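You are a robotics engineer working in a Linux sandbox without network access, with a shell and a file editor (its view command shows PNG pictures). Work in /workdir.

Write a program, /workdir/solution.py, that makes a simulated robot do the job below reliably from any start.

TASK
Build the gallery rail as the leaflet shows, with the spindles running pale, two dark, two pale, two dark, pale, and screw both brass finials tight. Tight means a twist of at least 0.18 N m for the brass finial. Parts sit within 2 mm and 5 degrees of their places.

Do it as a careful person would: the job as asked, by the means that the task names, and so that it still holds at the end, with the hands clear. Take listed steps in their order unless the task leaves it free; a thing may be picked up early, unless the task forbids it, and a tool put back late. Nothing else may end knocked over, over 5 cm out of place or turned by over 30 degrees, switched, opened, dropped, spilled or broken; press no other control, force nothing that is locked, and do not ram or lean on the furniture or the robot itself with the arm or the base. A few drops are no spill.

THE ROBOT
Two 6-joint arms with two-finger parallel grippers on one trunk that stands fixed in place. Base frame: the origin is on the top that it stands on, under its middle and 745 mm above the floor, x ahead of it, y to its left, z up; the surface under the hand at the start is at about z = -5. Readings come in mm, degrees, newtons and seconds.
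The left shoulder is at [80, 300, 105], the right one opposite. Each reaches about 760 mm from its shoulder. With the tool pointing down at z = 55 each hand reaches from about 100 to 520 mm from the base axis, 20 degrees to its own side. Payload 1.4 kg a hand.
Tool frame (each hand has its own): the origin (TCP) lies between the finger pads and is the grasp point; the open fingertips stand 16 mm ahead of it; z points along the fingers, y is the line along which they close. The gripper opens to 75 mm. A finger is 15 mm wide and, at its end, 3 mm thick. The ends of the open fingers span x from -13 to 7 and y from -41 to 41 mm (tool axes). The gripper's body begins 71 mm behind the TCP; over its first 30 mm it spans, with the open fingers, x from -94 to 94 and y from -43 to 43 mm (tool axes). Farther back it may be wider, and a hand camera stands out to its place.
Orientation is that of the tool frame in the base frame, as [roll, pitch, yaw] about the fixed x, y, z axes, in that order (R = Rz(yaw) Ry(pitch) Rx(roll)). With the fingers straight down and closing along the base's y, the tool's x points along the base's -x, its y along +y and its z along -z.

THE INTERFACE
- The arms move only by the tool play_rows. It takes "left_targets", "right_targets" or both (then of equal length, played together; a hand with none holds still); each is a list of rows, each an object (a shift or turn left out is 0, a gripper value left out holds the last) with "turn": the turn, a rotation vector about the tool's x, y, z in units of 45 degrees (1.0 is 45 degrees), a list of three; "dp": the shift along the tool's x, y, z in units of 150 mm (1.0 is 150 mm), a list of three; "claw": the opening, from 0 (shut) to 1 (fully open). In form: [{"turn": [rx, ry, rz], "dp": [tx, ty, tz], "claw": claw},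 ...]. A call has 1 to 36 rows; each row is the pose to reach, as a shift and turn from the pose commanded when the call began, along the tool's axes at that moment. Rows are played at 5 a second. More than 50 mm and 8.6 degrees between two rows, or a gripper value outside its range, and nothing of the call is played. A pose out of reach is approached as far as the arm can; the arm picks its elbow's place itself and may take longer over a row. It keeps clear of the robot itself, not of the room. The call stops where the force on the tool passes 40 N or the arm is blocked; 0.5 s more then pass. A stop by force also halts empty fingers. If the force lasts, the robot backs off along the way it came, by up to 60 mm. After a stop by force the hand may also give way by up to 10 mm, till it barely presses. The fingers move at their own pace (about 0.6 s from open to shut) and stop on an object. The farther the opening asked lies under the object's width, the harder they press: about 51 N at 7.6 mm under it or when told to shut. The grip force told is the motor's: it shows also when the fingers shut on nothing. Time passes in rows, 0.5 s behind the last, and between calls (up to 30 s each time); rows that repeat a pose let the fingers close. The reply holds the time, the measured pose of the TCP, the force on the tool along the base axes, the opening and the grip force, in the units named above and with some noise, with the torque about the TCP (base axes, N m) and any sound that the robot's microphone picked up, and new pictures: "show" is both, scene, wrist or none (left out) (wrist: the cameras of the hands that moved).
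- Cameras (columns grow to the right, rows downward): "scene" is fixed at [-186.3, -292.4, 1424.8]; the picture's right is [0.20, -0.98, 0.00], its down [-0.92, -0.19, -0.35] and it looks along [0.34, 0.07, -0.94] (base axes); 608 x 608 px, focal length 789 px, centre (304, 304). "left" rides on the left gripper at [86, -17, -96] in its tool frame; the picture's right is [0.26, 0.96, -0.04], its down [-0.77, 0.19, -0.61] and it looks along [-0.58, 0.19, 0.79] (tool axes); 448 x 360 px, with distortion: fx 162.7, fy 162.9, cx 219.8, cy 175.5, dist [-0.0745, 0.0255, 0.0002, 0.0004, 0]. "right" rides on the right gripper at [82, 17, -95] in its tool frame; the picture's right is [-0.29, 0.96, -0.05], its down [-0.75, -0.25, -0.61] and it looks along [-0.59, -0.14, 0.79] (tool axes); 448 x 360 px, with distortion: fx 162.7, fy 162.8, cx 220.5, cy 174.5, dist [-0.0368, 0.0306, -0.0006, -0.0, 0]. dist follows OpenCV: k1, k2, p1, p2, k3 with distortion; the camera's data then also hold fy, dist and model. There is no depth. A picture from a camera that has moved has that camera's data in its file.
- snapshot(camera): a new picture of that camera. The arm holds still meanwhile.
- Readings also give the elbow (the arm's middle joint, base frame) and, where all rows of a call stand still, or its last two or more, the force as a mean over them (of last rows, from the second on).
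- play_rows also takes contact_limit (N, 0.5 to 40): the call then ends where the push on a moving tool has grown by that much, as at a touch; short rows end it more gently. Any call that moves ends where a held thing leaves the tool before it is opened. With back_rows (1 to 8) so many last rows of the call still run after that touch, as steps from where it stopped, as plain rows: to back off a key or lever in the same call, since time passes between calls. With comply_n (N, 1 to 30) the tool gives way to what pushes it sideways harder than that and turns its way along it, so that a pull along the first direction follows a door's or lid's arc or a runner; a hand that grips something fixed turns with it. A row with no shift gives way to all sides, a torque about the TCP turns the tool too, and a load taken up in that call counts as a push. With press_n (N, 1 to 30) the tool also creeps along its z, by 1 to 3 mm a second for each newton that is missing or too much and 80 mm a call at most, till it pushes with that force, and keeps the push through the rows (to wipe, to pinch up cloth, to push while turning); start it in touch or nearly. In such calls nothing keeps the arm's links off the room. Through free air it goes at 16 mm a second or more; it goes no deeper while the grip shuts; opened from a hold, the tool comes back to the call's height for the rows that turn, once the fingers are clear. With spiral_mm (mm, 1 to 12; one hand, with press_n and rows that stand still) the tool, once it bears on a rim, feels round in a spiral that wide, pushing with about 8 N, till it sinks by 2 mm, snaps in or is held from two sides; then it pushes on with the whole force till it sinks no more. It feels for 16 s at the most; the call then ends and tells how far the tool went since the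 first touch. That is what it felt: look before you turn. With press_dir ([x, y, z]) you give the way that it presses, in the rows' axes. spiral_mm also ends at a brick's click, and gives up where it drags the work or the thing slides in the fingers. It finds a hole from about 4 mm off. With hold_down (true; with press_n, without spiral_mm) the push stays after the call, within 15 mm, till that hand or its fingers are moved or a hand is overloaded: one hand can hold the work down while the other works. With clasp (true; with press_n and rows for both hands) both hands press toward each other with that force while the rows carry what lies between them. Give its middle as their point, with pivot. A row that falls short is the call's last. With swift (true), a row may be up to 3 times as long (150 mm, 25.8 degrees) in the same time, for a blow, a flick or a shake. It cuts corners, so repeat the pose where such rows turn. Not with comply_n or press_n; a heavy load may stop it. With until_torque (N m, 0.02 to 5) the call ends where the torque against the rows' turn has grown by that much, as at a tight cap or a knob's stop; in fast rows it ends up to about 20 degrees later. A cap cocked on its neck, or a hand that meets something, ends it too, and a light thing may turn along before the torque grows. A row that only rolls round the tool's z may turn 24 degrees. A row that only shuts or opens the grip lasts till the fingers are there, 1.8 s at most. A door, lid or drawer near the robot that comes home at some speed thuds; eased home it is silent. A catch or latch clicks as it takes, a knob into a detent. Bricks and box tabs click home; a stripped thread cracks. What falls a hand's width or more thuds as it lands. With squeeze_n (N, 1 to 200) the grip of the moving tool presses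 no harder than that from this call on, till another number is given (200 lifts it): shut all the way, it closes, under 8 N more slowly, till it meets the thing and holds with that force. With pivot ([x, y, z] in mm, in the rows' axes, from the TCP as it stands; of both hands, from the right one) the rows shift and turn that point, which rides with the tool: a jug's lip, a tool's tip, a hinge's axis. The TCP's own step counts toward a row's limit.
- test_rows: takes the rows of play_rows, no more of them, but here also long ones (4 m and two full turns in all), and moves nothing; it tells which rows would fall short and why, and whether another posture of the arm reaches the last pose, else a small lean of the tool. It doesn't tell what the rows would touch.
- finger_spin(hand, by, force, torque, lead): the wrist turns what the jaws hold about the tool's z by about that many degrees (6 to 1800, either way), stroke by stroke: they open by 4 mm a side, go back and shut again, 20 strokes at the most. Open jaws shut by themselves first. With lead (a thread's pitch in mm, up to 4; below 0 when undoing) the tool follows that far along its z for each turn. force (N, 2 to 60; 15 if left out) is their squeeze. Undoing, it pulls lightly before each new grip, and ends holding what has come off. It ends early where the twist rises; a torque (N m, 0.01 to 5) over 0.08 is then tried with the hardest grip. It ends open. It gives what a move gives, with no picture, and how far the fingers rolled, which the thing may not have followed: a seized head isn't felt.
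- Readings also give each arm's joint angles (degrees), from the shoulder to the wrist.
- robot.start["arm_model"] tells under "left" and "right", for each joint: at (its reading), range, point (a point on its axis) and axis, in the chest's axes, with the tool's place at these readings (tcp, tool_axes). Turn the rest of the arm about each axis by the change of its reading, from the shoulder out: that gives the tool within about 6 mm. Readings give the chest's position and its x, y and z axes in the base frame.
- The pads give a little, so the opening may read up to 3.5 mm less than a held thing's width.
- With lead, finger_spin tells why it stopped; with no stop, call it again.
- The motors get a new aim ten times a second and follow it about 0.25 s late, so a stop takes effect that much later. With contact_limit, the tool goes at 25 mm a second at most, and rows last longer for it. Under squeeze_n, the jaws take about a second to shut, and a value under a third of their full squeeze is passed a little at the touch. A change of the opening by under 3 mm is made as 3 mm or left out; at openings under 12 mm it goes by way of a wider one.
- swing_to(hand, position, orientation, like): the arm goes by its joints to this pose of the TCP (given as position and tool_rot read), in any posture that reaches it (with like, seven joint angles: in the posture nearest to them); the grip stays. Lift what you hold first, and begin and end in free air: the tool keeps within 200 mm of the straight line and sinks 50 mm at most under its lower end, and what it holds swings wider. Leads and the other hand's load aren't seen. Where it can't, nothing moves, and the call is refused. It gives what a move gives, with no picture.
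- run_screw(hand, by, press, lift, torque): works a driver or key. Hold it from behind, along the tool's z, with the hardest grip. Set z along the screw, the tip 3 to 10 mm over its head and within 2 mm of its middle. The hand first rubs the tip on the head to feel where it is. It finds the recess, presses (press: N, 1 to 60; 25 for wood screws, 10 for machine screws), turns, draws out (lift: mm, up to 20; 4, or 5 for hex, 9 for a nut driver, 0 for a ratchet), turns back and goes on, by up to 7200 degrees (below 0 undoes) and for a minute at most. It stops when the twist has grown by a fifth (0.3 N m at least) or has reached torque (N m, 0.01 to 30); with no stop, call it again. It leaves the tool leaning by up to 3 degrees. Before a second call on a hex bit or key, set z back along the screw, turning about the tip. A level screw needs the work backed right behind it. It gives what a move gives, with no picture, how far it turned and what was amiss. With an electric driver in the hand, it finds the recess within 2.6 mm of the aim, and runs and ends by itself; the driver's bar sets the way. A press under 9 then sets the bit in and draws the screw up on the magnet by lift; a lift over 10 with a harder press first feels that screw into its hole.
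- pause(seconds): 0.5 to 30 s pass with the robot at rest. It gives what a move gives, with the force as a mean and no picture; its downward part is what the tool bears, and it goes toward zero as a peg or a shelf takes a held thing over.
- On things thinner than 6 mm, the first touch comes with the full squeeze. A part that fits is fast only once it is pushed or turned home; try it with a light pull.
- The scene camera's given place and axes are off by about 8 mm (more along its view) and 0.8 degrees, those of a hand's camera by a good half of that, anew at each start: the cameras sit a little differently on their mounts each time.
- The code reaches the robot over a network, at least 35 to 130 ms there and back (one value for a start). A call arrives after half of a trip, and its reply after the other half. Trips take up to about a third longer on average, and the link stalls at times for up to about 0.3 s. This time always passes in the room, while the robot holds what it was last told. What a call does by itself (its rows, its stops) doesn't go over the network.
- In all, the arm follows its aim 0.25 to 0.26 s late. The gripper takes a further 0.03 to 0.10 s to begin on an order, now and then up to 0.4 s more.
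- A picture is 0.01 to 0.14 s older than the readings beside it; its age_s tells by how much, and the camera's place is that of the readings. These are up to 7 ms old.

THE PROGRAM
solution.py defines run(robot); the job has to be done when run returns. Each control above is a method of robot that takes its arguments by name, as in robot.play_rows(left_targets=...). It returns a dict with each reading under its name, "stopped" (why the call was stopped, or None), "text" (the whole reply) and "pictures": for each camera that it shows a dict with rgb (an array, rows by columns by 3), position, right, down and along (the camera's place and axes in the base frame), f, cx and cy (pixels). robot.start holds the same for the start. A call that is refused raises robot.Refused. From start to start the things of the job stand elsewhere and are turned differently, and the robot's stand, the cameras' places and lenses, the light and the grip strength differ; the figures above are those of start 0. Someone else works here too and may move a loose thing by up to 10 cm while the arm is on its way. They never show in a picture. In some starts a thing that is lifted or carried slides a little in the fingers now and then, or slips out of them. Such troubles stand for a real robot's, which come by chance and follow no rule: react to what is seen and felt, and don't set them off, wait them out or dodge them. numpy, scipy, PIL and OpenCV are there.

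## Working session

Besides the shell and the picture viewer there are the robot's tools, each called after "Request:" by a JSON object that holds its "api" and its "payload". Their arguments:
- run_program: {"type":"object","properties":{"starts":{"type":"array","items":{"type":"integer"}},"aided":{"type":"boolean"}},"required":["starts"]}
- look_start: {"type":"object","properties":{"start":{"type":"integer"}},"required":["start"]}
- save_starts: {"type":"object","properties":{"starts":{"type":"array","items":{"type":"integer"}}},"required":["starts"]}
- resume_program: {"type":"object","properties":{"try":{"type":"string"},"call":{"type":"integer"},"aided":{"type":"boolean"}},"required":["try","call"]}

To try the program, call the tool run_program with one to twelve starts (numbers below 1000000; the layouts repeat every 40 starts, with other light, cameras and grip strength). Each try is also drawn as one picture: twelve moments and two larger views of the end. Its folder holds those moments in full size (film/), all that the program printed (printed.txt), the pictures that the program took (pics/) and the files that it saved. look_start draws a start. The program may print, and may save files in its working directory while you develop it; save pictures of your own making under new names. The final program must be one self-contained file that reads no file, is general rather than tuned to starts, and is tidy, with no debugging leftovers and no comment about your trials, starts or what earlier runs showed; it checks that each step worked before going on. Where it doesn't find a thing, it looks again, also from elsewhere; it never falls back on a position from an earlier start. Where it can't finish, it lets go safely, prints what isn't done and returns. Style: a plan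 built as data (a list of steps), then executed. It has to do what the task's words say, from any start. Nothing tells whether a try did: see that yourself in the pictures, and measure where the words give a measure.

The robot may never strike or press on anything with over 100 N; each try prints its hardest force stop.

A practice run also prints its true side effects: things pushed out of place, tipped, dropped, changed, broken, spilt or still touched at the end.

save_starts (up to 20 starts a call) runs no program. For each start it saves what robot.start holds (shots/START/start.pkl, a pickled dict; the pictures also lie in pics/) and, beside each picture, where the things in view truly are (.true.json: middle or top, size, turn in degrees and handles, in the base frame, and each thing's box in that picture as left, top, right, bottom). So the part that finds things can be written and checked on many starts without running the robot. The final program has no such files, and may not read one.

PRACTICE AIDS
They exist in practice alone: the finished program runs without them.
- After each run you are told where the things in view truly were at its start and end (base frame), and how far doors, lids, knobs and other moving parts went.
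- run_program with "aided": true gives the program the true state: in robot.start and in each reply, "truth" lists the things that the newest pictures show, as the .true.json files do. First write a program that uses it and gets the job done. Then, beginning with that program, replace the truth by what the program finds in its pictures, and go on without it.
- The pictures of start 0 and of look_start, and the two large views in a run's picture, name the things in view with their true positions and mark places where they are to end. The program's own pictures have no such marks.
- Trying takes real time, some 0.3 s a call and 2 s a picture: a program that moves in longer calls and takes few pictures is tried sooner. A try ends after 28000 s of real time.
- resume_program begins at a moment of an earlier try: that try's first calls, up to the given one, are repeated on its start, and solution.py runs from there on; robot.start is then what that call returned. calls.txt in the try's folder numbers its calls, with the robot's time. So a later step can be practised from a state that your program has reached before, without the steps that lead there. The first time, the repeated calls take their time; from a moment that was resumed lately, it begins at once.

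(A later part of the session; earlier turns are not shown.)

```bash
cd /workdir && cat src/g_paths.py src/h_arm.py
```

```text
# ----------------------------------------------------------------------------- finding ways

SWEEP = np.array([6.0, 6, 6, 3.5, 3, 2.5])      # about how far a degree of each joint moves the hand
JOINT_RESERVE = np.array([3.0, 3, 22, 3, 12, 3])
ROBOT_GAP, TRAVEL_GAP = 35.0, 18.0


class Trouble(Exception):
    """A step cannot go on as planned."""


def in_range(joints, reserve=0.0):
    low, high = JOINT_LOW + JOINT_RESERVE + reserve, JOINT_HIGH - np.minimum(JOINT_RESERVE, 12) - reserve
    return ((joints >= low) & (joints <= high)).all(-1)


def effort(start, end):
    return norm((end - start) * SWEEP)


def stretch(start, end, spacing=10.0):
    return np.linspace(start, end, int(effort(start, end) / spacing) + 2)


@dataclass
class Room:
    """What one arm has to keep clear of."""
    side: int
    stand: np.ndarray           # the frame in which its joints are reckoned
    carried: np.ndarray         # balls that cover the hand and its load, in the tool frame
    boxes: list
    robot: np.ndarray           # balls that cover the rest of the robot

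    def clearance(self, joints):
        """The smallest gap at each of these postures; a gap to the robot counts for less."""
        balls = arm_balls(self.side, self.stand, joints, self.carried)
        trunk, links = len(LINK_BALLS[0]), sum(map(len, LINK_BALLS))
        own, balls = balls[:, :trunk + len(LINK_BALLS[1])], balls[:, trunk:]
        centres, radii = balls[..., :3], balls[..., 3]
        gaps = centres[..., 2] - radii - TABLE
        for part in self.boxes:
            near = centres[..., 2] - radii < part.corners()[:, 2].max() + 2 * TRAVEL_GAP
            gaps[near] = np.minimum(gaps[near], part.distance(centres[near]) - radii[near])
        bulky = balls[:, radii[0] > 8]
        others = (cdist(bulky[..., :3].reshape(-1, 3), self.robot[:, :3]) - self.robot[:, 3]).min(1)
        others = (others.reshape(len(balls), -1) - bulky[..., 3]).min(1)
        hand = balls[:, links - trunk:][:, self.carried[:, 3] > 8]
        itself = (norm(hand[:, :, None, :3] - own[:, None, :, :3]) - hand[:, :, None, 3] - own[:, None, :, 3]).min((1, 2))
        return np.minimum(gaps.min(1), np.minimum(others, itself) - ROBOT_GAP + TRAVEL_GAP)

    def way(self, start, goal):
        """Postures that lead from one to the other through free air; it may be tight near both ends."""
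        ends = np.array([start, goal])
        tight = self.clearance(ends) - 1

        def free_part(one, other):
            path = stretch(one, other)
            needed = np.minimum((tight + 0.12 * effort(ends, path[:, None])).min(1), TRAVEL_GAP)
            return path[:np.append(self.clearance(path) < needed, True).argmax()], len(path)

        def free(one, other):
            path, length = free_part(one, other)
            return len(path) == length

        def grow(tree, target):
            branch = min(tree, key=lambda branch: effort(branch[-1], target))
            path, length = free_part(branch[-1], target)
            if len(path) > 2 or len(path) == length:
                tree.append(branch + [path[-1 if len(path) == length else -2]])
            return len(path) == length

        trees = [[start]], [[goal]]
        for number in range(400):
            one, other = trees[number % 2], trees[1 - number % 2]
            if number:
                target = start + RANDOM.random() * (goal - start) + RANDOM.normal(size=6) * min(8 + number / 2, 45)
                grow(one, np.clip(target, JOINT_LOW + JOINT_RESERVE, JOINT_HIGH - np.minimum(JOINT_RESERVE, 12)))
            if grow(other, one[-1][-1]):
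                return shortened(trees[0][-1] + trees[1][-1][::-1][1:], free)
        raise Trouble("there is no free way for the arm")


def shortened(corners, free):
    for _ in range(25 * (len(corners) > 2)):
        first, last = np.sort(RANDOM.integers(len(corners) - 1, size=2))
        one, other = (corners[index] + RANDOM.random() * (corners[index + 1] - corners[index]) for index in (first, last))
        if first < last and free(one, other):
            corners = corners[:first + 1] + [one, other] + corners[last + 1:]
    return np.vstack([stretch(one, other, 5.0) for one, other in zip(corners, corners[1:])])

# ----------------------------------------------------------------------------- the robot at work

ROW_SHIFT, ROW_TURN, MOST_ROWS = 44.0, 7.6, 36
LAG_SHARE = np.array([0.6, 0.6, 0.3])
PARKED = np.array([-70.0, 0, 88, 84, 90, 0])


class Bench:
    """The robot and what is known of the things before it.  Poses are in the board's frame."""

    def __init__(self, robot):
        self.robot, self.reply = robot, robot.start
        self.arms = [Arm(self, name) for name in SIDES]
        self.calibration = Calibration({arm.side: inverse(arm.read_tool()) @ camera_pose(robot.start["pictures"][arm.name])
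                                        for arm in self.arms})
        self.things, self.views = [], []
        self.board_found = False

    def call(self, control, **arguments):
        try:
            self.reply = getattr(self.robot, control)(**arguments)
        except self.robot.Refused as refusal:
            raise Trouble(f"the robot refused a move ({refusal})") from refusal
        return self.reply

    def base(self):
        return inverse(self.calibration.board())

    def but(self, *things):
        return [thing for thing in self.things if thing not in things]

    def all_of(self, *shapes):
        return [thing for thing in self.things if thing.shape in shapes]

    def near(self, point):
        return [thing for thing in self.things if min(part.distance(point) for part in thing.boxes()) < 15]

    def loads(self):
        return [Thing(arm.held.shape, arm.load_frame()) for arm in self.arms if arm.held]

    @contextmanager
    def imagined(self, added=(), without=()):
        """Lets things count as there, or as not there, for a while."""
        self.things = self.but(*without) + list(added)
        try:
            yield
        finally:
            self.things = self.but(*added) + list(without)

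    def blank_robot(self, view, own=None):
        """Marks the pixels that the robot fills."""
        pieces = [part.moved(self.base()).corners() for part in FOOT_PLATES]
        balls = [move_balls(self.base(), TRUNK_BALLS)]
        for arm in self.arms:
            if arm is own:
                tool = view.frame @ inverse(self.calibration.mount(arm.side))
                pieces += [place(tool, piece) for piece in hand_outlines(arm.opening)]
            balls.append(arm_balls(arm.side, arm.stand(), arm.true(arm.joints), arm.balls()[:0 if arm is own else None]))
        view.blind |= view.mask(pieces, margin=3 if self.calibration.knows(own) else 8)
        view.blind |= view.mask([], np.vstack(balls), margin=3)


class Arm:
    def __init__(self, bench, name):
        self.bench, self.name, self.side = bench, name, SIDES[name]
        self.trim = np.zeros(6)     # the joints' play, as last seen
        self.held = self.grip = self.first_grip = None
        self.watched = None         # the point of the other hand's work that it has its camera on
        self.command = self.read_tool()

    @property
    def other(self):
        return next(arm for arm in self.bench.arms if arm is not self)

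    def reading(self, name):
        return self.bench.reply[f"{self.name}_{name}"]

    def read_tool(self):
        return pose(Rotation.from_euler("xyz", self.reading("tool_rot"), degrees=True).as_matrix(), self.reading("position"))

    @property
    def joints(self):
        joints = joints_for(self.side, self.read_tool())
        return joints if np.isfinite(joints).all() else np.delete(self.reading("joint angles"), 2)

    @property
    def opening(self):
        return self.reading("gripper_width")

    def true(self, joints):
        return true_joints(self.side, joints, self.bench.calibration.errors(self.side)) + self.trim

    def stand(self):
        return self.bench.base() @ footing(self.side, self.bench.calibration.errors(self.side))

    def tool(self, joints=None):
        """Where the tool truly is at these readings."""
        return self.stand() @ tool_pose(self.side, self.true(self.joints if joints is None else joints))

    def posture(self, tools):
        """The readings at which the tool truly is at these poses."""
        wanted = joints_for(self.side, inverse(self.stand()) @ tools)
        known = np.isfinite(wanted).all(-1, keepdims=True)
        wanted = joints = np.where(known, wanted, JOINT_LOW - 90)
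        for _ in range(2):
            joints = joints + wanted - self.true(joints)
        return joints

    def balls(self, opening=None, load=None):
        """Balls that cover the hand and a load, which is a shape and its frame in the tool's."""
        balls = hand_balls(self.side, self.opening if opening is None else opening)
        return balls if load is None else np.vstack([balls, move_balls(load[1], load[0].balls)])

    def load(self):
        return self.held and (self.held.shape, self.grip)

    def load_frame(self):
        return self.tool() @ self.grip

    def room(self, opening=None, load=None, without=(), alone=True):
        """What this arm has to keep clear of; alone, it takes the other arm to be parked."""
        base, other = self.bench.base(), self.other
        boxes = [part for thing in self.bench.but(*without) for part in thing.boxes()]
        rest = arm_balls(other.side, base, PARKED if alone else other.joints, other.balls(load=other.load()))
        return Room(self.side, self.stand(), self.balls(opening, load), boxes + [part.moved(base) for part in FOOT_PLATES],
                    np.vstack([move_balls(base, TRUNK_BALLS), rest[rest[:, 3] > 8]]))

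    def play(self, tools, opening=None, **options):
        rows = [{"turn": list(step[:3] / 45), "dp": list(step[3:] / 150)} for step in difference(self.command, tools)]
        if opening is not None:
            rows = [dict(row, claw=float(np.clip(opening / FULL_OPENING, 0, 1))) for row in rows]
        reply = self.bench.call("play_rows", **{f"{self.name}_targets": rows}, **options)
        self.command = self.read_tool() if reply["stopped"] else tools[-1]
        if reply["stopped"] and "grew" not in reply["stopped"] or "sound" in reply["text"]: trace("REPLY", brief(reply, self))  # dev
        if self.held and self.opening < self.held.shape.size.min() / 2 - 1:
            thing, self.held = self.held, None
            thing.frame = self.load_frame()
            self.bench.things = self.bench.but(thing) + [thing]
            raise Trouble(f"the {thing.shape.name} slipped out of the fingers")
        return reply

    def send(self, postures, opening=None, **options):
        """Plays one row for each posture, working off part of the lag; tells why the robot stopped, if it did."""
        lag = origin(self.read_tool()) - origin(self.command)
        self.command = shift(lag * LAG_SHARE) @ self.command
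        self.command = self.command @ pose(rotation(difference(self.command, self.read_tool())[:3] * LAG_SHARE[2]))
        for first in range(0, len(postures), MOST_ROWS):
            tools = tool_pose(self.side, postures[first:first + MOST_ROWS])
            reply = self.play(tools, opening, **options)
            if reply["stopped"]:
                return reply["stopped"]
            for why in (value for key, value in reply.items() if "out of reach" in key):
                trace(self.name, "short:", why, self.joints)  # dev
                self.command = tools[int(re.search(r"\d+", why).group()) - 1]
                self.play(blend(self.command, self.read_tool(), np.linspace(0.25, 1, 4)))
                return "out of reach"
        return None

    def follow(self, path, speed=1.0, opening=None, **options):
        """Moves along postures that lie close together, at a share of the top speed."""
        tools = tool_pose(self.side, path)
        steps = difference(tools[:-1], tools[1:])
        clock = np.append(0, np.cumsum(np.maximum(norm(steps[:, :3]) / ROW_TURN, norm(steps[:, 3:]) / ROW_SHIFT)) / speed)
        ticks = np.linspace(0, clock[-1], int(clock[-1]) + 2)[1:]
        return self.send(np.column_stack([np.interp(ticks, clock, column) for column in path.T]), opening, **options)

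    def line(self, target, speed=0.4, partly=False, **options):
        """Takes the tool straight to a pose or, partly, as far toward it as the arm reaches."""
        start = self.tool()
        step = difference(start, target)
        path = self.posture(blend(start, target, np.linspace(0, 1, int(max(norm(step[:3]), norm(step[3:]) / 4)) + 2)))
        reached = np.append(((path < JOINT_LOW - 3) | (path > JOINT_HIGH + 3)).any(-1), True).argmax()
        if reached < len(path) and not partly:
            raise Trouble(f"the {self.name} arm does not reach that far")
        return self.follow(path[:reached], speed, **options) if reached > 1 else None

    def settle(self, target, within=0.6, tries=4):
        """Works off what the joints' friction leaves between the tool and a pose, sideways above all."""
        for _ in range(tries):
            if norm((origin(self.tool()) - origin(target)) * (1, 1, 0.25)) < within:
                return
            self.line(target)

    def sink(self, depth, force, stir=0.0):
        """Moves down, in circles of so many mm, until it is that deep or meets that force."""
        steps = np.linspace(0, -depth, min(int(abs(depth) / (0.8 if stir else 2)) + 2, MOST_ROWS))[1:, None]
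        tools = shift(steps * self.stand()[2, :3] + stir * np.resize(circle(8), (len(steps), 3))) @ self.command
        return self.play(tools, contact_limit=force)["stopped"]

    def relax(self):
        """Takes the strain off whatever the hand presses on."""
        step = difference(self.command, self.read_tool())
        if norm(step) > 4:
            self.play(blend(self.command, self.read_tool(), np.linspace(0, 1, int(norm(step) / 7) + 3)[1:MOST_ROWS]))

    def travel(self, goal, opening=None, alone=True):
        """Goes to a posture through free air, after the other arm has made way."""
        if alone:
            self.other.park()
        self.trim, self.watched = np.zeros(6), None
        for _ in range(4):
            widest = self.opening if opening is None else max(opening, self.opening)
            path = self.room(widest, self.load(), alone=False).way(self.true(self.joints), self.true(goal))
            stopped = self.follow(path + np.linspace(self.joints - path[0], goal - path[-1], len(path)), opening=opening)
            if effort(self.joints, goal) < 25:
                return
            if stopped not in (None, "out of reach"):
                raise Trouble(f"the {self.name} arm was stopped on its way ({stopped})")
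            trace(self.name, "fell short", self.joints - goal)  # dev
        raise Trouble(f"the {self.name} arm does not get where it should")

    def park(self):
        if effort(self.joints, PARKED) > 30:
            self.travel(PARKED, alone=False)

    def fingers(self, opening):
        self.play(np.array([self.command] * 3), opening)

    def look(self):
        """A picture from this hand; where it shows the board, it also improves the calibration."""
        calibration = self.bench.calibration
        picture = self.bench.robot.snapshot(camera=self.name)["pictures"][self.name]
        joints = joints_for(self.side, camera_pose(picture) @ inverse(calibration.mounts[self.side]))
        view = View(picture, self.tool(joints) @ calibration.mount(self.side), self, joints)
        self.bench.blank_robot(view, self)
        if self.bench.board_found:
            self.sight_board(view)
        seen(view)  # dev
        return view

    def sight_board(self, view):
        calibration = self.bench.calibration
        doubt = calibration.doubt(self.side, view.joints)
        view.frame = self.tool(view.joints) @ calibration.mount(self.side)
        found = align(view, doubt, self.bench.but(*self.bench.all_of(BOARD)) + self.bench.loads())
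        step = difference(AS_IS, found.frame)
        view.anchored = found.matched >= 45 and found.share >= 0.72 and step @ np.linalg.solve(doubt, step) < 45
        if found.matched > 20: trace(self.name, "board", found.matched, found.share, step, step @ np.linalg.solve(doubt, step))  # dev
        if view.anchored:
            self.trim = calibration.add(Sighting(self.side, view.joints, inverse(view.frame) @ found.frame, found.information))
            view.frame = self.tool(view.joints) @ calibration.mount(self.side)


def align(view, doubt, covers):
    """Where the view shows the board, whose step from its expected pose has this covariance."""
    spread, prior = np.linalg.cholesky(doubt), np.linalg.inv(doubt) / 3
    if np.sqrt(np.trace(doubt[3:, 3:])) < 6 or view.hidden(BOARD.inside, []).mean() > 0.85:
        return fit([view], BOARD_TOP, AS_IS, prior, covers)
    covered, holes = view.coverage(view.colour_map("warm"), BOARD, AS_IS), view.hole_map()

    def score(steps):
        frames = nudged(AS_IS, steps @ spread.T)
        return covered(frames) + view.look_up(holes, view.project(place(frames, HOLES))).mean(-1) - norm(steps) ** 2 / 200

    fits = []
    while len(fits) < 4 and not any(each.share > 0.9 for each in fits):
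        guess = nudged(AS_IS, spread @ climb(score, RANDOM.normal(size=(500, 6)), 0.6, kept=15)[0])
        fits += [fit([view], BOARD_TOP, guess, prior, moved(covers, guess), reaches)
                 for reaches in ((3, 3, 2, 2), (6, 5, 4, 3, 2, 2))]
    return max(fits, key=lambda each: each.share)


def moved(things, frame):
    return [Thing(thing.shape, frame @ thing.frame) for thing in things]
```

```bash
cd /workdir && cat src/i_survey.py src/j_routes.py
```

```text
# ----------------------------------------------------------------------------- finding things

LOOKOUT = np.array([0.0, -20, 100, 84, 90, 0])
SWINGS, WIDER_SWINGS = (0, 55, -55), (80, 28, -28, -80)
WORK_AREA = np.array([[-120.0, -900], [850, 900]])
RESTING = looseness((0.5, 0.5, 10), (10, 10, 2))


def lookout(swing):
    return LOOKOUT + swing * np.eye(6)[0]


def sweep(bench, swings=SWINGS):
    """Pictures all round each arm, from close above its own foot; the arms end parked."""
    views = []
    for arm in bench.arms:
        for swing in swings:
            arm.travel(lookout(swing), FULL_OPENING if arm.held is None else None, alone=False)
            views.append(arm.look())
        arm.park()
    return views


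def overview(bench):
    """The scene camera's picture, set right by the board."""
    picture = bench.robot.snapshot(camera="scene")["pictures"]["scene"]
    view = View(picture, bench.base() @ camera_pose(picture))
    bench.blank_robot(view)
    if bench.board_found:
        slopes = difference(AS_IS, view.frame @ inverse(nudged(view.frame, np.eye(6) * 0.01))).T / 0.01
        doubt = slopes @ np.linalg.inv(looseness(0.8, 9)) @ slopes.T
        view.frame = inverse(align(view, doubt, bench.but(*bench.all_of(BOARD))).frame) @ view.frame
    seen(view)  # dev
    return view


def strewn(bench, count):
    """Random spots (x, y, z, heading) on the table before the robot."""
    spots = RANDOM.uniform([*WORK_AREA[0], 0, -180], [*WORK_AREA[1], 0, 180], (count, 4))
    spots[:, :2], spots[:, 2] = place(bench.base(), spots[:, :3])[:, :2], TABLE
    return spots


def scattered(centre, reach, count):
    return RANDOM.uniform([-reach, -reach, 0, -180], [reach, reach, 0, 180], (count, 4)) + (*centre[:2], TABLE, 0)


def search(views, shape, known, spots):
    """The spot and stance in which the views show the shape best, and how clearly (up to 1 a view)."""
    images = [view.colour_map(shape.colour, known) for view in views]
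    spread = np.array([1, 1, 0, 0]) * np.median(shape.size) / 4 + [2, 2, 0, 1200 / shape.size.max()]
    found = []
    for stance in shape.stances:
        def score(spots):
            return sum(view.presence(image, shape, flat(spots) @ stance) for view, image in zip(views, images))

        cores = place(flat(spots) @ stance, shape.middle + (shape.inside[:8] - shape.middle) / 2)
        promise = sum(view.look_up(image, view.project(cores)).mean(-1) for view, image in zip(views, images))
        spot, clarity = climb(score, spots[np.argsort(-promise)[:len(spots) // 25 + 100]], spread)
        found.append((clarity, spot, stance))
    return sorted(found, key=lambda each: -each[0])


def find_board(bench, views):
    """Makes the board the frame of everything; its row of holes is on the robot's side."""
    images = [view.colour_map("warm") for view in views]
    level = BOARD_THICKNESS + TABLE_HEIGHT

    def presence(spots):
        return np.array([view.presence(image, BOARD, bench.base() @ flat(spots)) for view, image in zip(views, images)])

    spot, clarity = climb(lambda spots: presence(spots).sum(0),
                          RANDOM.uniform([100, -500, level, -180], [600, 500, level, 0], (6000, 4)), [20, 20, 0, 6])
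    trace("board", spot, clarity)  # dev
    if clarity < 0.6:
        return
    order = np.argsort(-presence([spot])[:, 0])
    bench.calibration.expect_board(spot)
    bench.things = [Thing(BOARD, AS_IS), Thing(CLAMPS, AS_IS)] + [Thing(ROD, shift(rod)) for rod in RODS]
    for view in (views[index] for index in order):
        if view.arm:
            view.arm.trim = np.zeros(6)
            view.arm.sight_board(view)
    bench.board_found = bool(bench.calibration.sightings)


def viewpoints(arm, target, distances, lowest, room=None, without=(), count=2500):
    """Postures from which the hand's camera has a clear view of a point."""
    leans = RANDOM.normal(size=(count, 3)) * (22, 22, 0)
    tools = pose(rotation(leans)) @ turn(UP, RANDOM.uniform(-180, 180, count)) @ TOOL_DOWN
    cameras = tools @ arm.bench.calibration.mount(arm.side)
    ways = unit(RANDOM.uniform([-0.55, -0.7, 1], [0.55, -0.2, 1], (count, 3)))
    ways = (cameras[:, :3, :3] @ ways[..., None])[..., 0]
    eyes = target - ways * RANDOM.uniform(*distances, (count, 1))
    postures = arm.posture(shift(eyes - origin(cameras)) @ tools)
    good = in_range(postures, 4) & (ways[:, 2] < -0.55) & (origin(tools)[:, 2] + (eyes - origin(cameras))[:, 2] > lowest)
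    for thing in arm.bench.but(*without):
        for part in thing.boxes():
            good &= part.entry(eyes, target - eyes, margin=6) > 0.97
    postures, eyes = postures[good], eyes[good]
    if len(postures):
        room = room or arm.room(FULL_OPENING, arm.load())
        sight_lines = np.linspace(eyes, target, 15)[:-4, :, None]
        good = (norm(sight_lines - room.robot[:, :3]) - room.robot[:, 3]).min((0, 2)) > 20
        good &= room.clearance(arm.true(postures)) > 1.5 * TRAVEL_GAP
        postures, eyes = postures[good], eyes[good]
    return postures, eyes


def calibrate(bench, arm, count=6):
    """Looks at the board from postures that differ as much as they can."""
    views = []
    for _ in range(count):
        targets = [point + 20 * Y for point in (RODS[0] * 0.7, 0 * X, RODS[1] * 0.7)]
        postures = np.vstack([viewpoints(arm, target + UP, (210, 330), 130, count=1500)[0] for target in targets])
        if not len(postures):
            break
        earlier = np.array([each.joints for each in bench.calibration.sightings if each.side == arm.side] + [LOOKOUT])
        novelty = cdist(postures * (1, 1, 1, 1, 1.5, 0.7), earlier * (1, 1, 1, 1, 1.5, 0.7)).min(1)
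        arm.travel(postures[(novelty - effort(arm.joints, postures) / 40).argmax()])
        views.append(arm.look())
    return views


def refresh(bench, views):
    """Gives earlier hand pictures the benefit of the calibration as it now stands."""
    for view in views:
        if view.arm:
            view.arm.trim = np.zeros(6)
            view.frame = view.arm.tool(view.joints) @ bench.calibration.mount(view.arm.side)


def close_view(bench, target, earlier=(), without=(), distance=210):
    """A picture of a point from close by, and from another side than the earlier ones."""
    options = []
    for arm in bench.arms:
        for distances in ((distance - 30, distance + 50), (distance + 50, distance + 200)):
            postures, eyes = viewpoints(arm, target, distances, TABLE + 105, without=without)
            novelty = np.min([angle_between(eyes - target, view.eye - target) for view in earlier] + [np.full(len(eyes), 50)], 0)
            merit = novelty - norm(eyes - target) / 5 - effort(arm.joints, postures) / 30 - effort(arm.other.joints, PARKED) / 30
            options += [(value, arm, posture) for value, posture in zip(merit, postures)]
    if not options:
        raise Trouble("no hand gets a view of that spot")
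    _, arm, posture = max(options, key=lambda option: option[0])
    arm.travel(posture, FULL_OPENING if arm.held is None else None)
    return arm.look()


def recognise(views, shapes, centre, reach, others):
    """The thing of one of these shapes whose outline the views show best near a point, if any."""
    found = []
    for shape in shapes:
        for clarity, spot, stance in search(views, shape, others, scattered(centre, reach, 3000 + 100 * reach)):
            if clarity < 0.3 * len(views):
                continue
            endwise = abs(stance[2, 2]) < 0.5 and shape is not POST_BLOCK
            for swing in (0, 180) if endwise else (0, 30, 60) if shape is POST else (0,):
                fits = [fit([view], shape, flat(spot + (0, 0, 0, swing)), RESTING, others, (6, 4, 3, 2, 2), stance) for view in views]
                best = max(fits, key=lambda each: each.matched * each.share)
                apart = max(norm(origin(each.frame) - origin(best.frame)) for each in fits)
                merit = np.mean([each.share * min(each.matched / 12, 1) for each in fits]) + clarity / len(views) / 2 - apart / 100
                found.append((merit, Thing(shape, levelled(best.frame) @ stance)))
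                trace("   ?", shape.name, round(stance[2, 2]), swing, clarity, [(f.matched, f.share) for f in fits], apart, merit)  # dev
    merit, thing = max(found, key=lambda each: each[0], default=(0, None))
    return thing if merit > 0.75 else None


def levelled(frame):
    return flat([*origin(frame)[:2], TABLE, heading(frame)])


def find(bench, views, shapes, around=None):
    """Adds a thing of one of these shapes to those known: picks a likely spot, then looks at it closely."""
    mistaken = []
    for _ in range(4):
        spots = strewn(bench, 60000) if around is None else scattered(around, 160, 15000)
        for spot in mistaken:
            spots = spots[norm(spots[:, :2] - spot[:2]) > 70]
        clarity, spot, stance, shape = max((search(views, shape, bench.things, spots)[0] + (shape,) for shape in shapes),
                                           key=lambda each: each[0])
        trace("candidate", shape.name, clarity, place(bench.calibration.board(), [spot[:3]])[0])  # dev
        if clarity < 0.5:
            break
        guess = Thing(shape, flat(spot) @ stance)
        bench.things.append(guess)
        close, distance = [], max(210, 0.7 * shape.size.max())
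        try:
            for _ in range(2):
                close.append(close_view(bench, guess.middle(), close, [guess], distance))
        except Trouble:
            close = []
        bench.things.remove(guess)
        views += close
        thing = close and recognise(close, shapes, spot, 40, bench.things)
        if thing:
            trace("found", thing.shape.name, place(bench.calibration.board(), [thing.middle()])[0], thing.frame[2, 2], true_place(bench, thing.shape, thing.frame))  # dev
            bench.things.append(thing)
            return thing
        mistaken.append(spot)
    return None


def sketch(bench, views, shape):
    """Enters a large thing where the views show it best, without a closer look."""
    clarity, spot, stance = search(views, shape, bench.but(*bench.all_of(shape)), strewn(bench, 60000))[0]
    trace("sketch", shape.name, clarity, place(bench.calibration.board(), [spot[:3]])[0])  # dev
    bench.things = bench.but(*bench.all_of(shape)) + [Thing(shape, flat(spot) @ stance)][:int(clarity > 0.5)]


def survey_board(bench):
    """Finds the board and learns each arm's errors by it."""
    views = bench.views
    for swings in (SWINGS, WIDER_SWINGS):
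        if not bench.board_found:
            views += sweep(bench, swings)
            find_board(bench, views + [overview(bench)])
            refresh(bench, views)
    if not bench.board_found:
        raise Trouble("the board is nowhere to be seen")
    views.append(overview(bench))
    sketch(bench, views, LEAFLET)
    for arm in bench.arms:
        views += calibrate(bench, arm)
    refresh(bench, views)
    trace("calibration", bench.calibration.values[:4], [sum(s.side == k for s in bench.calibration.sightings) for k in (1, -1)])  # dev
    for shape in (LEAFLET, POST_BLOCK):
        sketch(bench, views, shape)


def survey_parts(bench):
    for kinds, count in (([RAIL], 1), ([SPINDLE_BLOCK], 1), ([POST, FINIAL], 2)):
        while shapes := [shape for shape in kinds if len(bench.all_of(shape)) < count]:
            thing = find(bench, bench.views, shapes)
            if not thing:
                bench.views = sweep(bench, WIDER_SWINGS) + [overview(bench)]
                raise Trouble(f"a {shapes[0].name} is still missing")
            if thing.shape is SPINDLE_BLOCK:
                bench.things += [Thing(SPINDLE, thing.frame @ shift(hole)) for hole in BLOCK_HOLES]

# ----------------------------------------------------------------------------- choosing grips

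STAND_OFF, FINGER_PLAY, REGRIP = 50.0, 11.0, 8.0


def hold(spot, lean, short=0.0, skew=(0, 0, 0)):
    """The tool's frame in a thing's; a negative lean brings the camera toward its foot, for a good view."""
    return shift(spot) @ pose(rotation(skew)) @ TOOL_DOWN @ turn(Y, lean) @ shift(-short * UP)


def leaning_cost(lean):
    return abs(lean + 15) / (10 if lean > 0 else 20)


class Handling:
    """The holds for a kind of thing, with their costs; rough ones only serve to fetch it nearer."""

    def __init__(self, width, exact, rough, tips=((0, 0, 0),)):
        self.width, self.tips = width, np.array(tips)
        self.holds, self.costs = map(np.array, zip(*exact, *rough))
        self.rough = np.arange(len(self.holds)) >= len(exact)


BARREL, MAKESHIFT = 22 * UP, 8
HANDLING = {
    SPINDLE: Handling(12.5, [(hold(66 * UP, lean), leaning_cost(lean)) for lean in (-45, -30, -15, 0, 12)]
                      + [(hold(66 * UP, lean, 11), 6) for lean in (-62, 48)],
                      [(hold(36 * UP, lean, 12), 2) for lean in (-130, -110, -90, 50, 70, 90)]),
    POST: Handling(23.5, [(hold(58 * UP, lean, 3), leaning_cost(lean)) for lean in (-60, -45, -30, -15, 0, 15, 30)]
                   + [(hold(60 * UP, lean, 8), 5) for lean in (-62, 48)]
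                   + [(hold(38 * UP, lean), MAKESHIFT) for lean in range(-32, 20, 8)]
                   + [(hold(64 * UP, lean, 11), MAKESHIFT) for lean in range(-64, -48, 2)],
                   [(hold(42 * UP, lean, 8), 2) for lean in (-130, -110, -90, 50, 70, 90)]
                   + [(hold(30 * UP, 118, 8), 4)]
                   + [(hold(55 * UP, lean, 0, skew * UP), MAKESHIFT) for lean in (-60, -40) for skew in (-20, 20)]),
    RAIL: Handling(25.4, [(hold((along, 0, 19), lean), abs(along) / 5 + abs(lean) / 10)
                          for along in (0, -25, 25) for lean in (-25, -12, 0, 12)],
                   [(hold((0, 0, 8), 0, 13, skew * X), MAKESHIFT + abs(skew) / 2) for skew in (-14, -7, 7, 14)], RODS),
    FINIAL: Handling(25.0, [(hold(BARREL, lean, 8), 0 if lean < 0 else 2) for lean in (-74, -62, -20, 0, 20, 47, 58)],
                     [(hold(BARREL, lean, 8), 0) for lean in (-133, -110, -90, 72, 90, 110)]
                     + [(hold(BARREL, lean + side, 12, skew * X), MAKESHIFT + abs(skew) / 5)
                        for side in (-90, 90) for lean in range(-48, 49, 12) for skew in range(-90, 90, 15)]),
}


@dataclass
class Site:
    """Where a thing rests, and at which heights above that it has to find its way into or onto something."""
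    frame: np.ndarray
    mouths: tuple = ()

    @property
    def rise(self):
        return max([SPINDLE_TENON, *self.mouths]) + 13


SEATS = {
    SPINDLE: [Site(shift(hole - SPINDLE_TENON * UP), (SPINDLE_TENON,)) for hole in HOLES],
    POST: [Site(shift(rod - POST_TENON * UP), (ROD_TOP + POST_TENON, POST_TENON)) for rod in RODS],
    RAIL: [Site(shift(POST_HEIGHT * UP), (ROD_TOP - POST_HEIGHT, TOP_TENON))],
    FINIAL: [Site(shift(rod + (ROD_TOP - LEAD_IN) * UP), (LEAD_IN,)) for rod in RODS],
}


def over(thing, seat):
    offset = origin(thing.frame) - origin(seat.frame)
    return norm(offset[:2]) < 6 and offset[2] > -10 and thing.frame[2, 2] > 0.95


def site_of(thing):
    """Where a thing is now; over one of its seats, it has to rise past that seat's mouths."""
    for seat in SEATS[thing.shape]:
        if over(thing, seat):
            return Site(thing.frame, (seat.mouths[0] + origin(seat.frame)[2] - origin(thing.frame)[2],))
    return Site(thing.frame)


def occupant(bench, shape, seat):
    """The thing that is in a seat or stuck on its way into it."""
    return next((thing for thing in bench.all_of(shape) if over(thing, seat)), None)


def span(shape, holds):
    """How wide the thing is between the fingers in each of these holds."""
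    return np.where(np.abs(holds[..., 2, 1]) > 0.6, shape.size[2], HANDLING[shape].width)


def strain(postures):
    """A cost for postures with joints near their ends."""
    room = np.minimum(postures - JOINT_LOW - JOINT_RESERVE, JOINT_HIGH - postures)
    return (np.maximum(1 - room / (15, 15, 25, 12, 25, 25), 0) ** 2).sum(-1) * 3


def access(arm, thing, site, holds, leeway=0):
    """What it costs the arm to take or put the thing there, for each of its twins and each hold."""
    tools = site.frame @ thing.shape.twins[:, None] @ holds
    stations = [tools, tools @ shift(-STAND_OFF / 2 * UP), tools @ shift(-STAND_OFF * UP), shift(site.rise * UP) @ tools]
    postures = arm.posture(np.array(stations))
    reached = in_range(postures[0], 1 - leeway) & in_range(postures, -1.5 - leeway / 2).all(0) & (tools[..., 2, 2] < -0.25)
    costs, widths = np.full(reached.shape, np.inf), span(thing.shape, holds)
    for width in set(widths):
        room, good = arm.room(width + FINGER_PLAY, without=[thing]), reached & (widths == width)
        hands = move_balls(tools[good], room.carried)
        good[good] = (hands[..., 2] - hands[..., 3]).min(-1) > TABLE - leeway
        if good.any():
            gaps = room.clearance(arm.true(postures[:, good].reshape(-1, 6))).reshape(len(stations), -1)
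            tightness = 4 / np.maximum(gaps, 1).min(0) + 10 / np.maximum(gaps[2:], 1).min(0)
            costs[good] = np.where(gaps.min(0) > -leeway, tightness + strain(postures[:, good]).max(0), np.inf)
    return costs + np.abs(postures[0, ..., 5]) / 200


def options(bench, thing, site, chosen=True):
    """The least cost of each of the chosen holds for each arm."""
    handling = HANDLING[thing.shape]
    costs = np.full((len(bench.arms), len(handling.holds)), np.inf)
    chosen = chosen & ~(handling.rough & bool(site.mouths))
    costs[:, chosen] = [access(arm, thing, site, handling.holds[chosen]).min(0) for arm in bench.arms]
    return costs + handling.costs / 2


def table_sites(bench, thing, stances, count):
    """Free places on the table, within easy reach, where the thing can be put down."""
    spots = strewn(bench, 150 * count)
    base = place(bench.calibration.board(), spots[:, :3])
    reach = np.minimum(*(norm((base - shoulder(side))[:, :2]) for side in SIDES.values()))
    spots = spots[(reach > 130) & (reach < 430) & (base[:, 0] > 140) & (np.abs(base[:, 1]) < 520)]
    frames = flat(spots) @ np.array([stances[number % len(stances)] for number in range(len(spots))])
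    points = place(frames, thing.shape.balls[:, :3])
    boxes = [part for each in bench.but(thing) for part in each.boxes()] + [part.moved(bench.base()) for part in FOOT_PLATES]
    gaps = np.min([part.distance(points).min(-1) for part in boxes], 0)
    inside = place(bench.calibration.board(), points)[..., 0].min(-1) > 110
    return [Site(frame) for frame in frames[inside & (gaps > (35 if thing.shape is RAIL else 60))][:count]]


def detours(bench, thing, here, there):
    """First legs to places from which another grip takes the thing on, with the cost of the whole way."""
    sites = table_sites(bench, thing, thing.shape.stances[:2 if thing.shape is POST else 1], 40)
    if thing.shape is SPINDLE:
        sites += [seat for seat in SEATS[SPINDLE] if not occupant(bench, SPINDLE, seat)]
    chosen = HANDLING[thing.shape].costs < MAKESHIFT
    for costs in (here.min(0), there.min(0)):
        chosen |= costs < np.sort(costs)[4]
    middles = [options(bench, thing, site, chosen) for site in sites]
    onward = [(middle + there).min() for middle in middles]
    for site, middle, rest in zip(sites, middles, onward):
        longer = [(middle + other).min() + further + REGRIP for other, further in zip(middles, onward)]
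        yield (here + middle).min() + REGRIP + min(rest, *longer), here + middle, site


def route(bench, thing, here, goal, direct=True):
    """The first leg of the cheapest way to bring a thing to a site: arm, hold and where that leg ends."""
    here, there = here + thing.wear, options(bench, thing, goal)
    legs = [((here + there).min() if direct else np.inf, here + there, goal)]
    if legs[0][0] > REGRIP + 6:
        legs += detours(bench, thing, here, there)
    total, choices, site = min(legs, key=lambda leg: leg[0])
    if not np.isfinite(total):
        raise Trouble(f"no arm can bring the {thing.shape.name} to its place")
    arm, index = np.unravel_index(choices.argmin(), choices.shape)
    thing.wear = thing.wear + 2 * (choices == choices.min())
    trace("route", thing.shape.name, total, bench.arms[arm].name, index, "direct" if site is goal else origin(site.frame))  # dev
    return bench.arms[arm], HANDLING[thing.shape].holds[index], site
```

```bash
cd /workdir && cat src/k_sight.py src/l_skills.py
```

```text
# ----------------------------------------------------------------------------- keeping an eye on things

IN_HAND = looseness((0.8, 1, 2), (1.5, 1.5, 1.5))


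def sight_resting(bench, views, thing):
    """Refines where a thing rests; tells whether it is there at all."""
    prior = {RAIL: looseness((0.5, 0.3, 1.5), (0.5, 4, 1.5)),
             FINIAL: looseness((0.5, 0.5, 8), (4, 4, 1))}.get(thing.shape, looseness((0.5, 0.5, 6), (3.5, 3.5, 1)))
    level = flat([*thing.middle()[:2], TABLE, heading(thing.frame)])
    stance = inverse(level) @ thing.frame
    found = best_fit(views, thing.shape, level, prior, bench.but(thing), stance, starts=10)
    trace("sight", thing.shape.name, found.matched, found.share, difference(level, found.frame))  # dev
    if found.share > thing.least_share():
        thing.frame = found.frame @ stance
    return found.share > thing.least_share()


def height(shape, frame, seat):
    """How far the higher end of a thing at this pose is above a seat."""
    tips = HANDLING[shape].tips
    return (place(frame, tips) - place(seat, tips))[:, 2].max()


def sight_seated(bench, views, thing, seat):
    """Tells whether a thing shows in or over a seat, and notes at what height."""
    prior = looseness((1.5, 1.5, 0.3) if thing.shape is RAIL else 1, (0.7, 0.7, 6))
    found = best_fit(views, thing.shape, shift(UP) @ seat, prior, bench.but(thing, *bench.all_of(ROD)), starts=10)
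    above = height(thing.shape, found.frame, seat)
    trace("seated?", thing.shape.name, found.matched, found.share, above, difference(seat, found.frame), true_place(bench, thing.shape, seat))  # dev
    if found.share > thing.least_share():
        thing.frame = seat if above < 3.5 else found.frame
    return found.share > thing.least_share()


def steadied(bench, view, near):
    """The view, set right by the post below a point if it shows too little of the board."""
    for post in bench.all_of(POST):
        if not view.anchored and norm((origin(post.frame) - near)[:2]) < 30:
            found = fit([view], POST, post.frame, looseness(0.05, (2, 2, 1)), bench.but(post, *bench.all_of(ROD)) + bench.loads())
            trace("steadied", view.arm.name, found.matched, found.share, origin(post.frame) - origin(found.frame))  # dev
            if found.matched > 15 and found.share > 0.55:
                view.frame = shift(origin(post.frame) - origin(found.frame)) @ view.frame
    return view


def pictures_of_work(arm):
    """A picture from the hand, and one from the other hand if that is watching."""
    views = [steadied(arm.bench, arm.look(), origin(arm.tool()))]
    if arm.other.watched is not None:
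        views.append(steadied(arm.bench, arm.other.look(), arm.other.watched))
    return views


def sight_held(arm, afresh=False):
    """Refines how the held thing sits in the fingers, and looks further if it may have slid in them."""
    views, shape = pictures_of_work(arm), arm.held.shape
    tool, covers = arm.tool(views[0].joints), arm.bench.but(*arm.bench.all_of(ROD))
    depth = np.append(np.zeros(3), unit(place(arm.grip, [shape.middle])[0] - origin(arm.bench.calibration.mount(arm.side))))
    unseen = np.outer(depth, depth) * (len(views) == 1)
    found = fit(views, shape, tool, IN_HAND + 10 * unseen, covers, stance=arm.first_grip)
    if afresh or found.share < 0.7:
        slipped = looseness((1, 4, 2), (15 if shape is RAIL and len(views) > 1 else 5, 1.5, 5))
        other = best_fit(views, shape, tool, slipped + unseen / 4, covers, arm.first_grip)
        trace("   afresh", found.matched, found.share, "->", other.matched, other.share, difference(tool, other.frame))  # dev
        if other.share > max(arm.held.least_share(), found.share + (0 if afresh and len(views) > 1 else 0.15)):
            arm.first_grip, found = inverse(tool) @ other.frame @ arm.first_grip, replace(other, frame=tool)
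    if found.share > arm.held.least_share():
        arm.grip = inverse(tool) @ found.frame @ arm.first_grip
    trace("in hand", [int(view.anchored) for view in views], found.matched, found.share, difference(tool, found.frame), true_place(arm.bench, shape, arm.load_frame()))  # dev
    return found.share > arm.held.least_share()


def watch(arm, seat):
    """Has the other hand watch the held thing go to its seat, from a side that tells most."""
    bench, watcher, shape = arm.bench, arm.other, arm.held.shape
    room = watcher.room(FULL_OPENING, alone=False)
    for tool in (seat @ inverse(arm.grip), seat @ inverse(arm.grip) @ shift(-STAND_OFF * UP)):
        balls = arm_balls(arm.side, arm.stand(), arm.true(arm.posture(tool)), arm.balls())
        room.robot = np.vstack([room.robot, balls[balls[:, 3] > 8]])
    hand, own_eye = move_balls(arm.tool(), arm.balls()), origin(arm.tool() @ bench.calibration.mount(arm.side))
    probes, choices = place(arm.load_frame(), shape.inside), []
    for tip, distances in itertools.product(place(arm.load_frame(), HANDLING[shape].tips), ((160, 250), (250, 420))):
        postures, eyes = viewpoints(watcher, tip - 15 * UP, distances, 40, room, bench.all_of(BOARD, ROD, POST, RAIL), 5000)
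        rays = probes[np.argsort(norm(probes - tip))[:20], None] - eyes[:, None, None]
        along = np.clip(((hand[:, :3] - eyes[:, None, None]) * rays).sum(-1) / norm(rays) ** 2, 0, 0.96)[..., None]
        visible = (norm(eyes[:, None, None] + along * rays - hand[:, :3]) > hand[:, 3] + 4).all(-1).mean(-1)
        across = norm(np.cross(unit(eyes - tip), X if shape is RAIL else unit(own_eye - tip)))
        merit = visible * across * (1.5 - unit(eyes - tip)[:, 2]) / norm(eyes - tip)
        choices += [(value, posture, tip) for value, posture in zip(merit, postures)]
    if choices:
        _, posture, tip = max(choices, key=lambda choice: choice[0])
        watcher.travel(posture, FULL_OPENING, alone=False)
        watcher.watched = tip
        trace("watch", len(choices), origin(watcher.tool() @ bench.calibration.mount(watcher.side)) - tip, own_eye - tip)  # dev
    sight_held(arm, afresh=True)


def paleness(bench, views, spindles):
    """How much brighter than the middle of them each spindle shows, as a logarithm; NaN if it is out of sight."""
    totals, counts = np.zeros((2, len(spindles)))
    for view in views:
        levels = np.full(len(spindles), np.nan)
        for number, spindle in enumerate(spindles):
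            points = place(spindle.frame, np.arange(28, 74, 3)[:, None] * UP)
            points = points[~view.hidden(points, bench.but(spindle))]
            if len(points) >= 4:
                levels[number] = np.log(max(np.median(view.look_up(view.rgb[..., 0], view.project(points))), 1))
        shown = np.isfinite(levels)
        if shown.sum() > len(spindles) / 2:
            totals[shown] += levels[shown] - (levels[shown].min() + levels[shown].max()) / 2
            counts += shown
    return np.where(counts > 0, totals / np.maximum(counts, 1), np.nan)


def tell_colours(bench, views=()):
    """Labels half of the spindles as pale and half as dark; gives the pictures that it went by."""
    spindles, views = bench.all_of(SPINDLE), list(views)
    for _ in range(5):
        levels = paleness(bench, views, spindles)
        dark, pale = np.split(np.sort(levels), 2)
        trace("paleness", levels)  # dev
        if len(views) >= 2 and np.isfinite(levels).all() and pale[0] - dark[-1] > 0.2:
            for spindle, level in zip(spindles, levels):
                spindle.label = "pale" if level >= pale[0] else "dark"
            return views
        views.append(close_view(bench, np.mean([each.middle() for each in spindles], 0), views, spindles, 230))
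    raise Trouble("the pale and the dark spindles cannot be told apart")

# ----------------------------------------------------------------------------- taking and putting

HOVER = 5.0
PECKS = np.vstack([np.zeros((4, 3)), 1.4 * circle(4), 2.4 * circle(8)[1::2]])


def best_tool(arm, thing, site, grip):
    """The tool pose that suits the arm best among those for this hold."""
    costs = access(arm, thing, site, grip[None], leeway=4)[:, 0]
    if not np.isfinite(costs.min()):
        raise Trouble(f"the {arm.name} hand cannot get there with the {thing.shape.name}")
    tools = site.frame @ thing.shape.twins @ grip
    return tools[(costs + effort(arm.joints, arm.posture(tools)) / 600).argmin()]


def widest_opening(arm, thing, tool):
    """How far the fingers may open around the thing without touching its neighbours."""
    postures = arm.true(arm.posture(tool @ shift(np.linspace(0, -STAND_OFF, 5)[:, None] * UP)))
    openings = span(thing.shape, inverse(thing.frame) @ tool) + np.array([24, 19, 15, FINGER_PLAY])
    gaps = [min(arm.room(opening, without=[thing]).clearance(postures).min(), 6) for opening in openings]
    return openings[np.argmax(gaps + openings / 5)]


def back_off(arm, opening, distance=STAND_OFF):
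    arm.relax()
    arm.held = None
    arm.fingers(opening)
    arm.line(arm.tool() @ shift(-distance * UP), 0.3, partly=True)


def take(arm, thing, grip, exact):
    """Grips a thing with this hold and lifts it clear."""
    bench, site, name = arm.bench, site_of(thing), thing.shape.name
    tool = best_tool(arm, thing, site, grip)
    opening, grip, views = widest_opening(arm, thing, tool), inverse(thing.frame) @ tool, []
    arm.travel(arm.posture(tool @ shift(-STAND_OFF * UP)), opening)
    thing.doubtful = True
    for distance in (22, 0):
        views.append(arm.look())
        if not sight_resting(bench, views, thing):
            arm.line(tool @ shift(-STAND_OFF * UP), partly=True)
            raise Trouble(f"the {name} does not show where it was")
        tool = thing.frame @ grip
        if arm.line(tool @ shift(-distance * UP), 0.25, contact_limit=10):
            break
    else:
        arm.settle(tool, 1.0, 2)
    if norm(origin(arm.tool()) - origin(tool)) > 6:
        back_off(arm, opening)
        raise Trouble(f"the hand met something on its way to the {name}")
    arm.fingers(0)
    trace("gripped", arm.opening, difference(tool, arm.tool()), true_place(bench, thing.shape, thing.frame))  # dev
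    excess = arm.opening - HANDLING[thing.shape].width
    if excess < -4 or exact and excess > 3:
        back_off(arm, opening)
        raise Trouble(f"the fingers did not close squarely on the {name}")
    arm.grip = arm.first_grip = nudged(AS_IS, difference(arm.tool(), tool) * (0, 1, 0, 1, 0, 1)) @ inverse(grip)
    arm.held = thing
    bench.things.remove(thing)
    arm.line(shift(site.rise * UP) @ arm.tool(), 0.25, partly=True)


def aim(arm, frame, tries=4):
    """Brings the held thing to a pose, by eye; tells whether it showed well."""
    tips = HANDLING[arm.held.shape].tips
    for _ in range(tries):
        arm.line(frame @ inverse(arm.grip), 0.25)
        shows = sight_held(arm)
        misses = place(arm.load_frame(), tips) - place(frame, tips)
        trace("aim", misses.ravel(), rotation_vector(arm.load_frame() @ inverse(frame)))  # dev
        if norm(misses[:, :2]).max() < 0.5 + 0.2 * len(tips):
            break
    return shows


def above(arm, seat):
    return height(arm.held.shape, arm.load_frame(), seat)


def enter(arm, seat, mouth):
    """Gets the held thing started in its hole or on its rod, by pecking at the spot."""
    for number, offset in enumerate(PECKS):
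        if number == 2 and arm.other.watched is None:
            arm.line(shift((mouth + HOVER) * UP) @ seat @ inverse(arm.grip), 0.25)
            watch(arm, seat)
        aim(arm, shift(offset + (mouth + HOVER) * UP) @ seat, 6 if arm.held.shape is RAIL else 4)
        arm.sink(above(arm, seat) - mouth + min(15, 2.2 * mouth), 9)
        sight_held(arm)
        trace("PECK", number, above(arm, seat) - mouth, arm.reading("contact_force"))  # dev
        if above(arm, seat) < mouth - min(6, mouth / 2):
            return
        arm.relax()
    raise Trouble(f"the {arm.held.shape.name} does not find its way in")


def press_home(arm, seat):
    """Takes a thing that has entered down to its seat, stirring it if it catches."""
    if above(arm, seat) > 40:
        arm.line(shift(24 * UP) @ seat @ inverse(arm.grip), 0.1, contact_limit=12)
        aim(arm, shift(22 * UP) @ seat, 2)
    for force, stir in ((12, 0), (12, 3), (26, 4)):
        arm.sink(above(arm, seat) + 1.3 * force - 4, force, stir)
        sight_held(arm)
        trace("PRESS", force, above(arm, seat), arm.reading("contact_force"))  # dev
        if above(arm, seat) < 3:
            return
        arm.relax()


def put(arm, site):
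    """Carries the held thing to a site, lets go of it there, and looks whether it stays."""
    bench, thing = arm.bench, arm.held
    seat = best_tool(arm, thing, site, inverse(arm.grip)) @ arm.grip
    arm.travel(arm.posture(shift(site.rise * UP) @ seat @ inverse(arm.grip)))
    if site.mouths:
        if thing.shape in (RAIL, FINIAL) or not sight_held(arm, afresh=True):
            watch(arm, seat)
        enter(arm, seat, site.mouths[0])
        press_home(arm, seat)
    else:
        arm.line(shift(8 * UP) @ seat @ inverse(arm.grip), 0.25)
        arm.sink(above(arm, seat) + 6, 9)
    thing.frame = arm.load_frame()
    bench.things.append(thing)
    back_off(arm, arm.opening + FINGER_PLAY + 2)
    if site.mouths:
        stays = sight_seated(bench, pictures_of_work(arm), thing, seat) and thing.frame is seat
    else:
        stays = sight_resting(bench, [arm.look()], thing)
    if not stays:
        raise Trouble(f"the {thing.shape.name} does not show where it was put")
    thing.doubtful = False


def carry(arm, thing, grip, site):
    take(arm, thing, grip, exact=bool(site.mouths))
    put(arm, site)


def bring(bench, thing, goal):
    """Takes a thing to a site, by way of other places where one grip does not do."""
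    for _ in range(4):
        arm, grip, site = route(bench, thing, options(bench, thing, site_of(thing)), goal)
        carry(arm, thing, grip, site)
        if site is goal:
            return
    raise Trouble(f"the {thing.shape.name} gets no nearer to its place")
```

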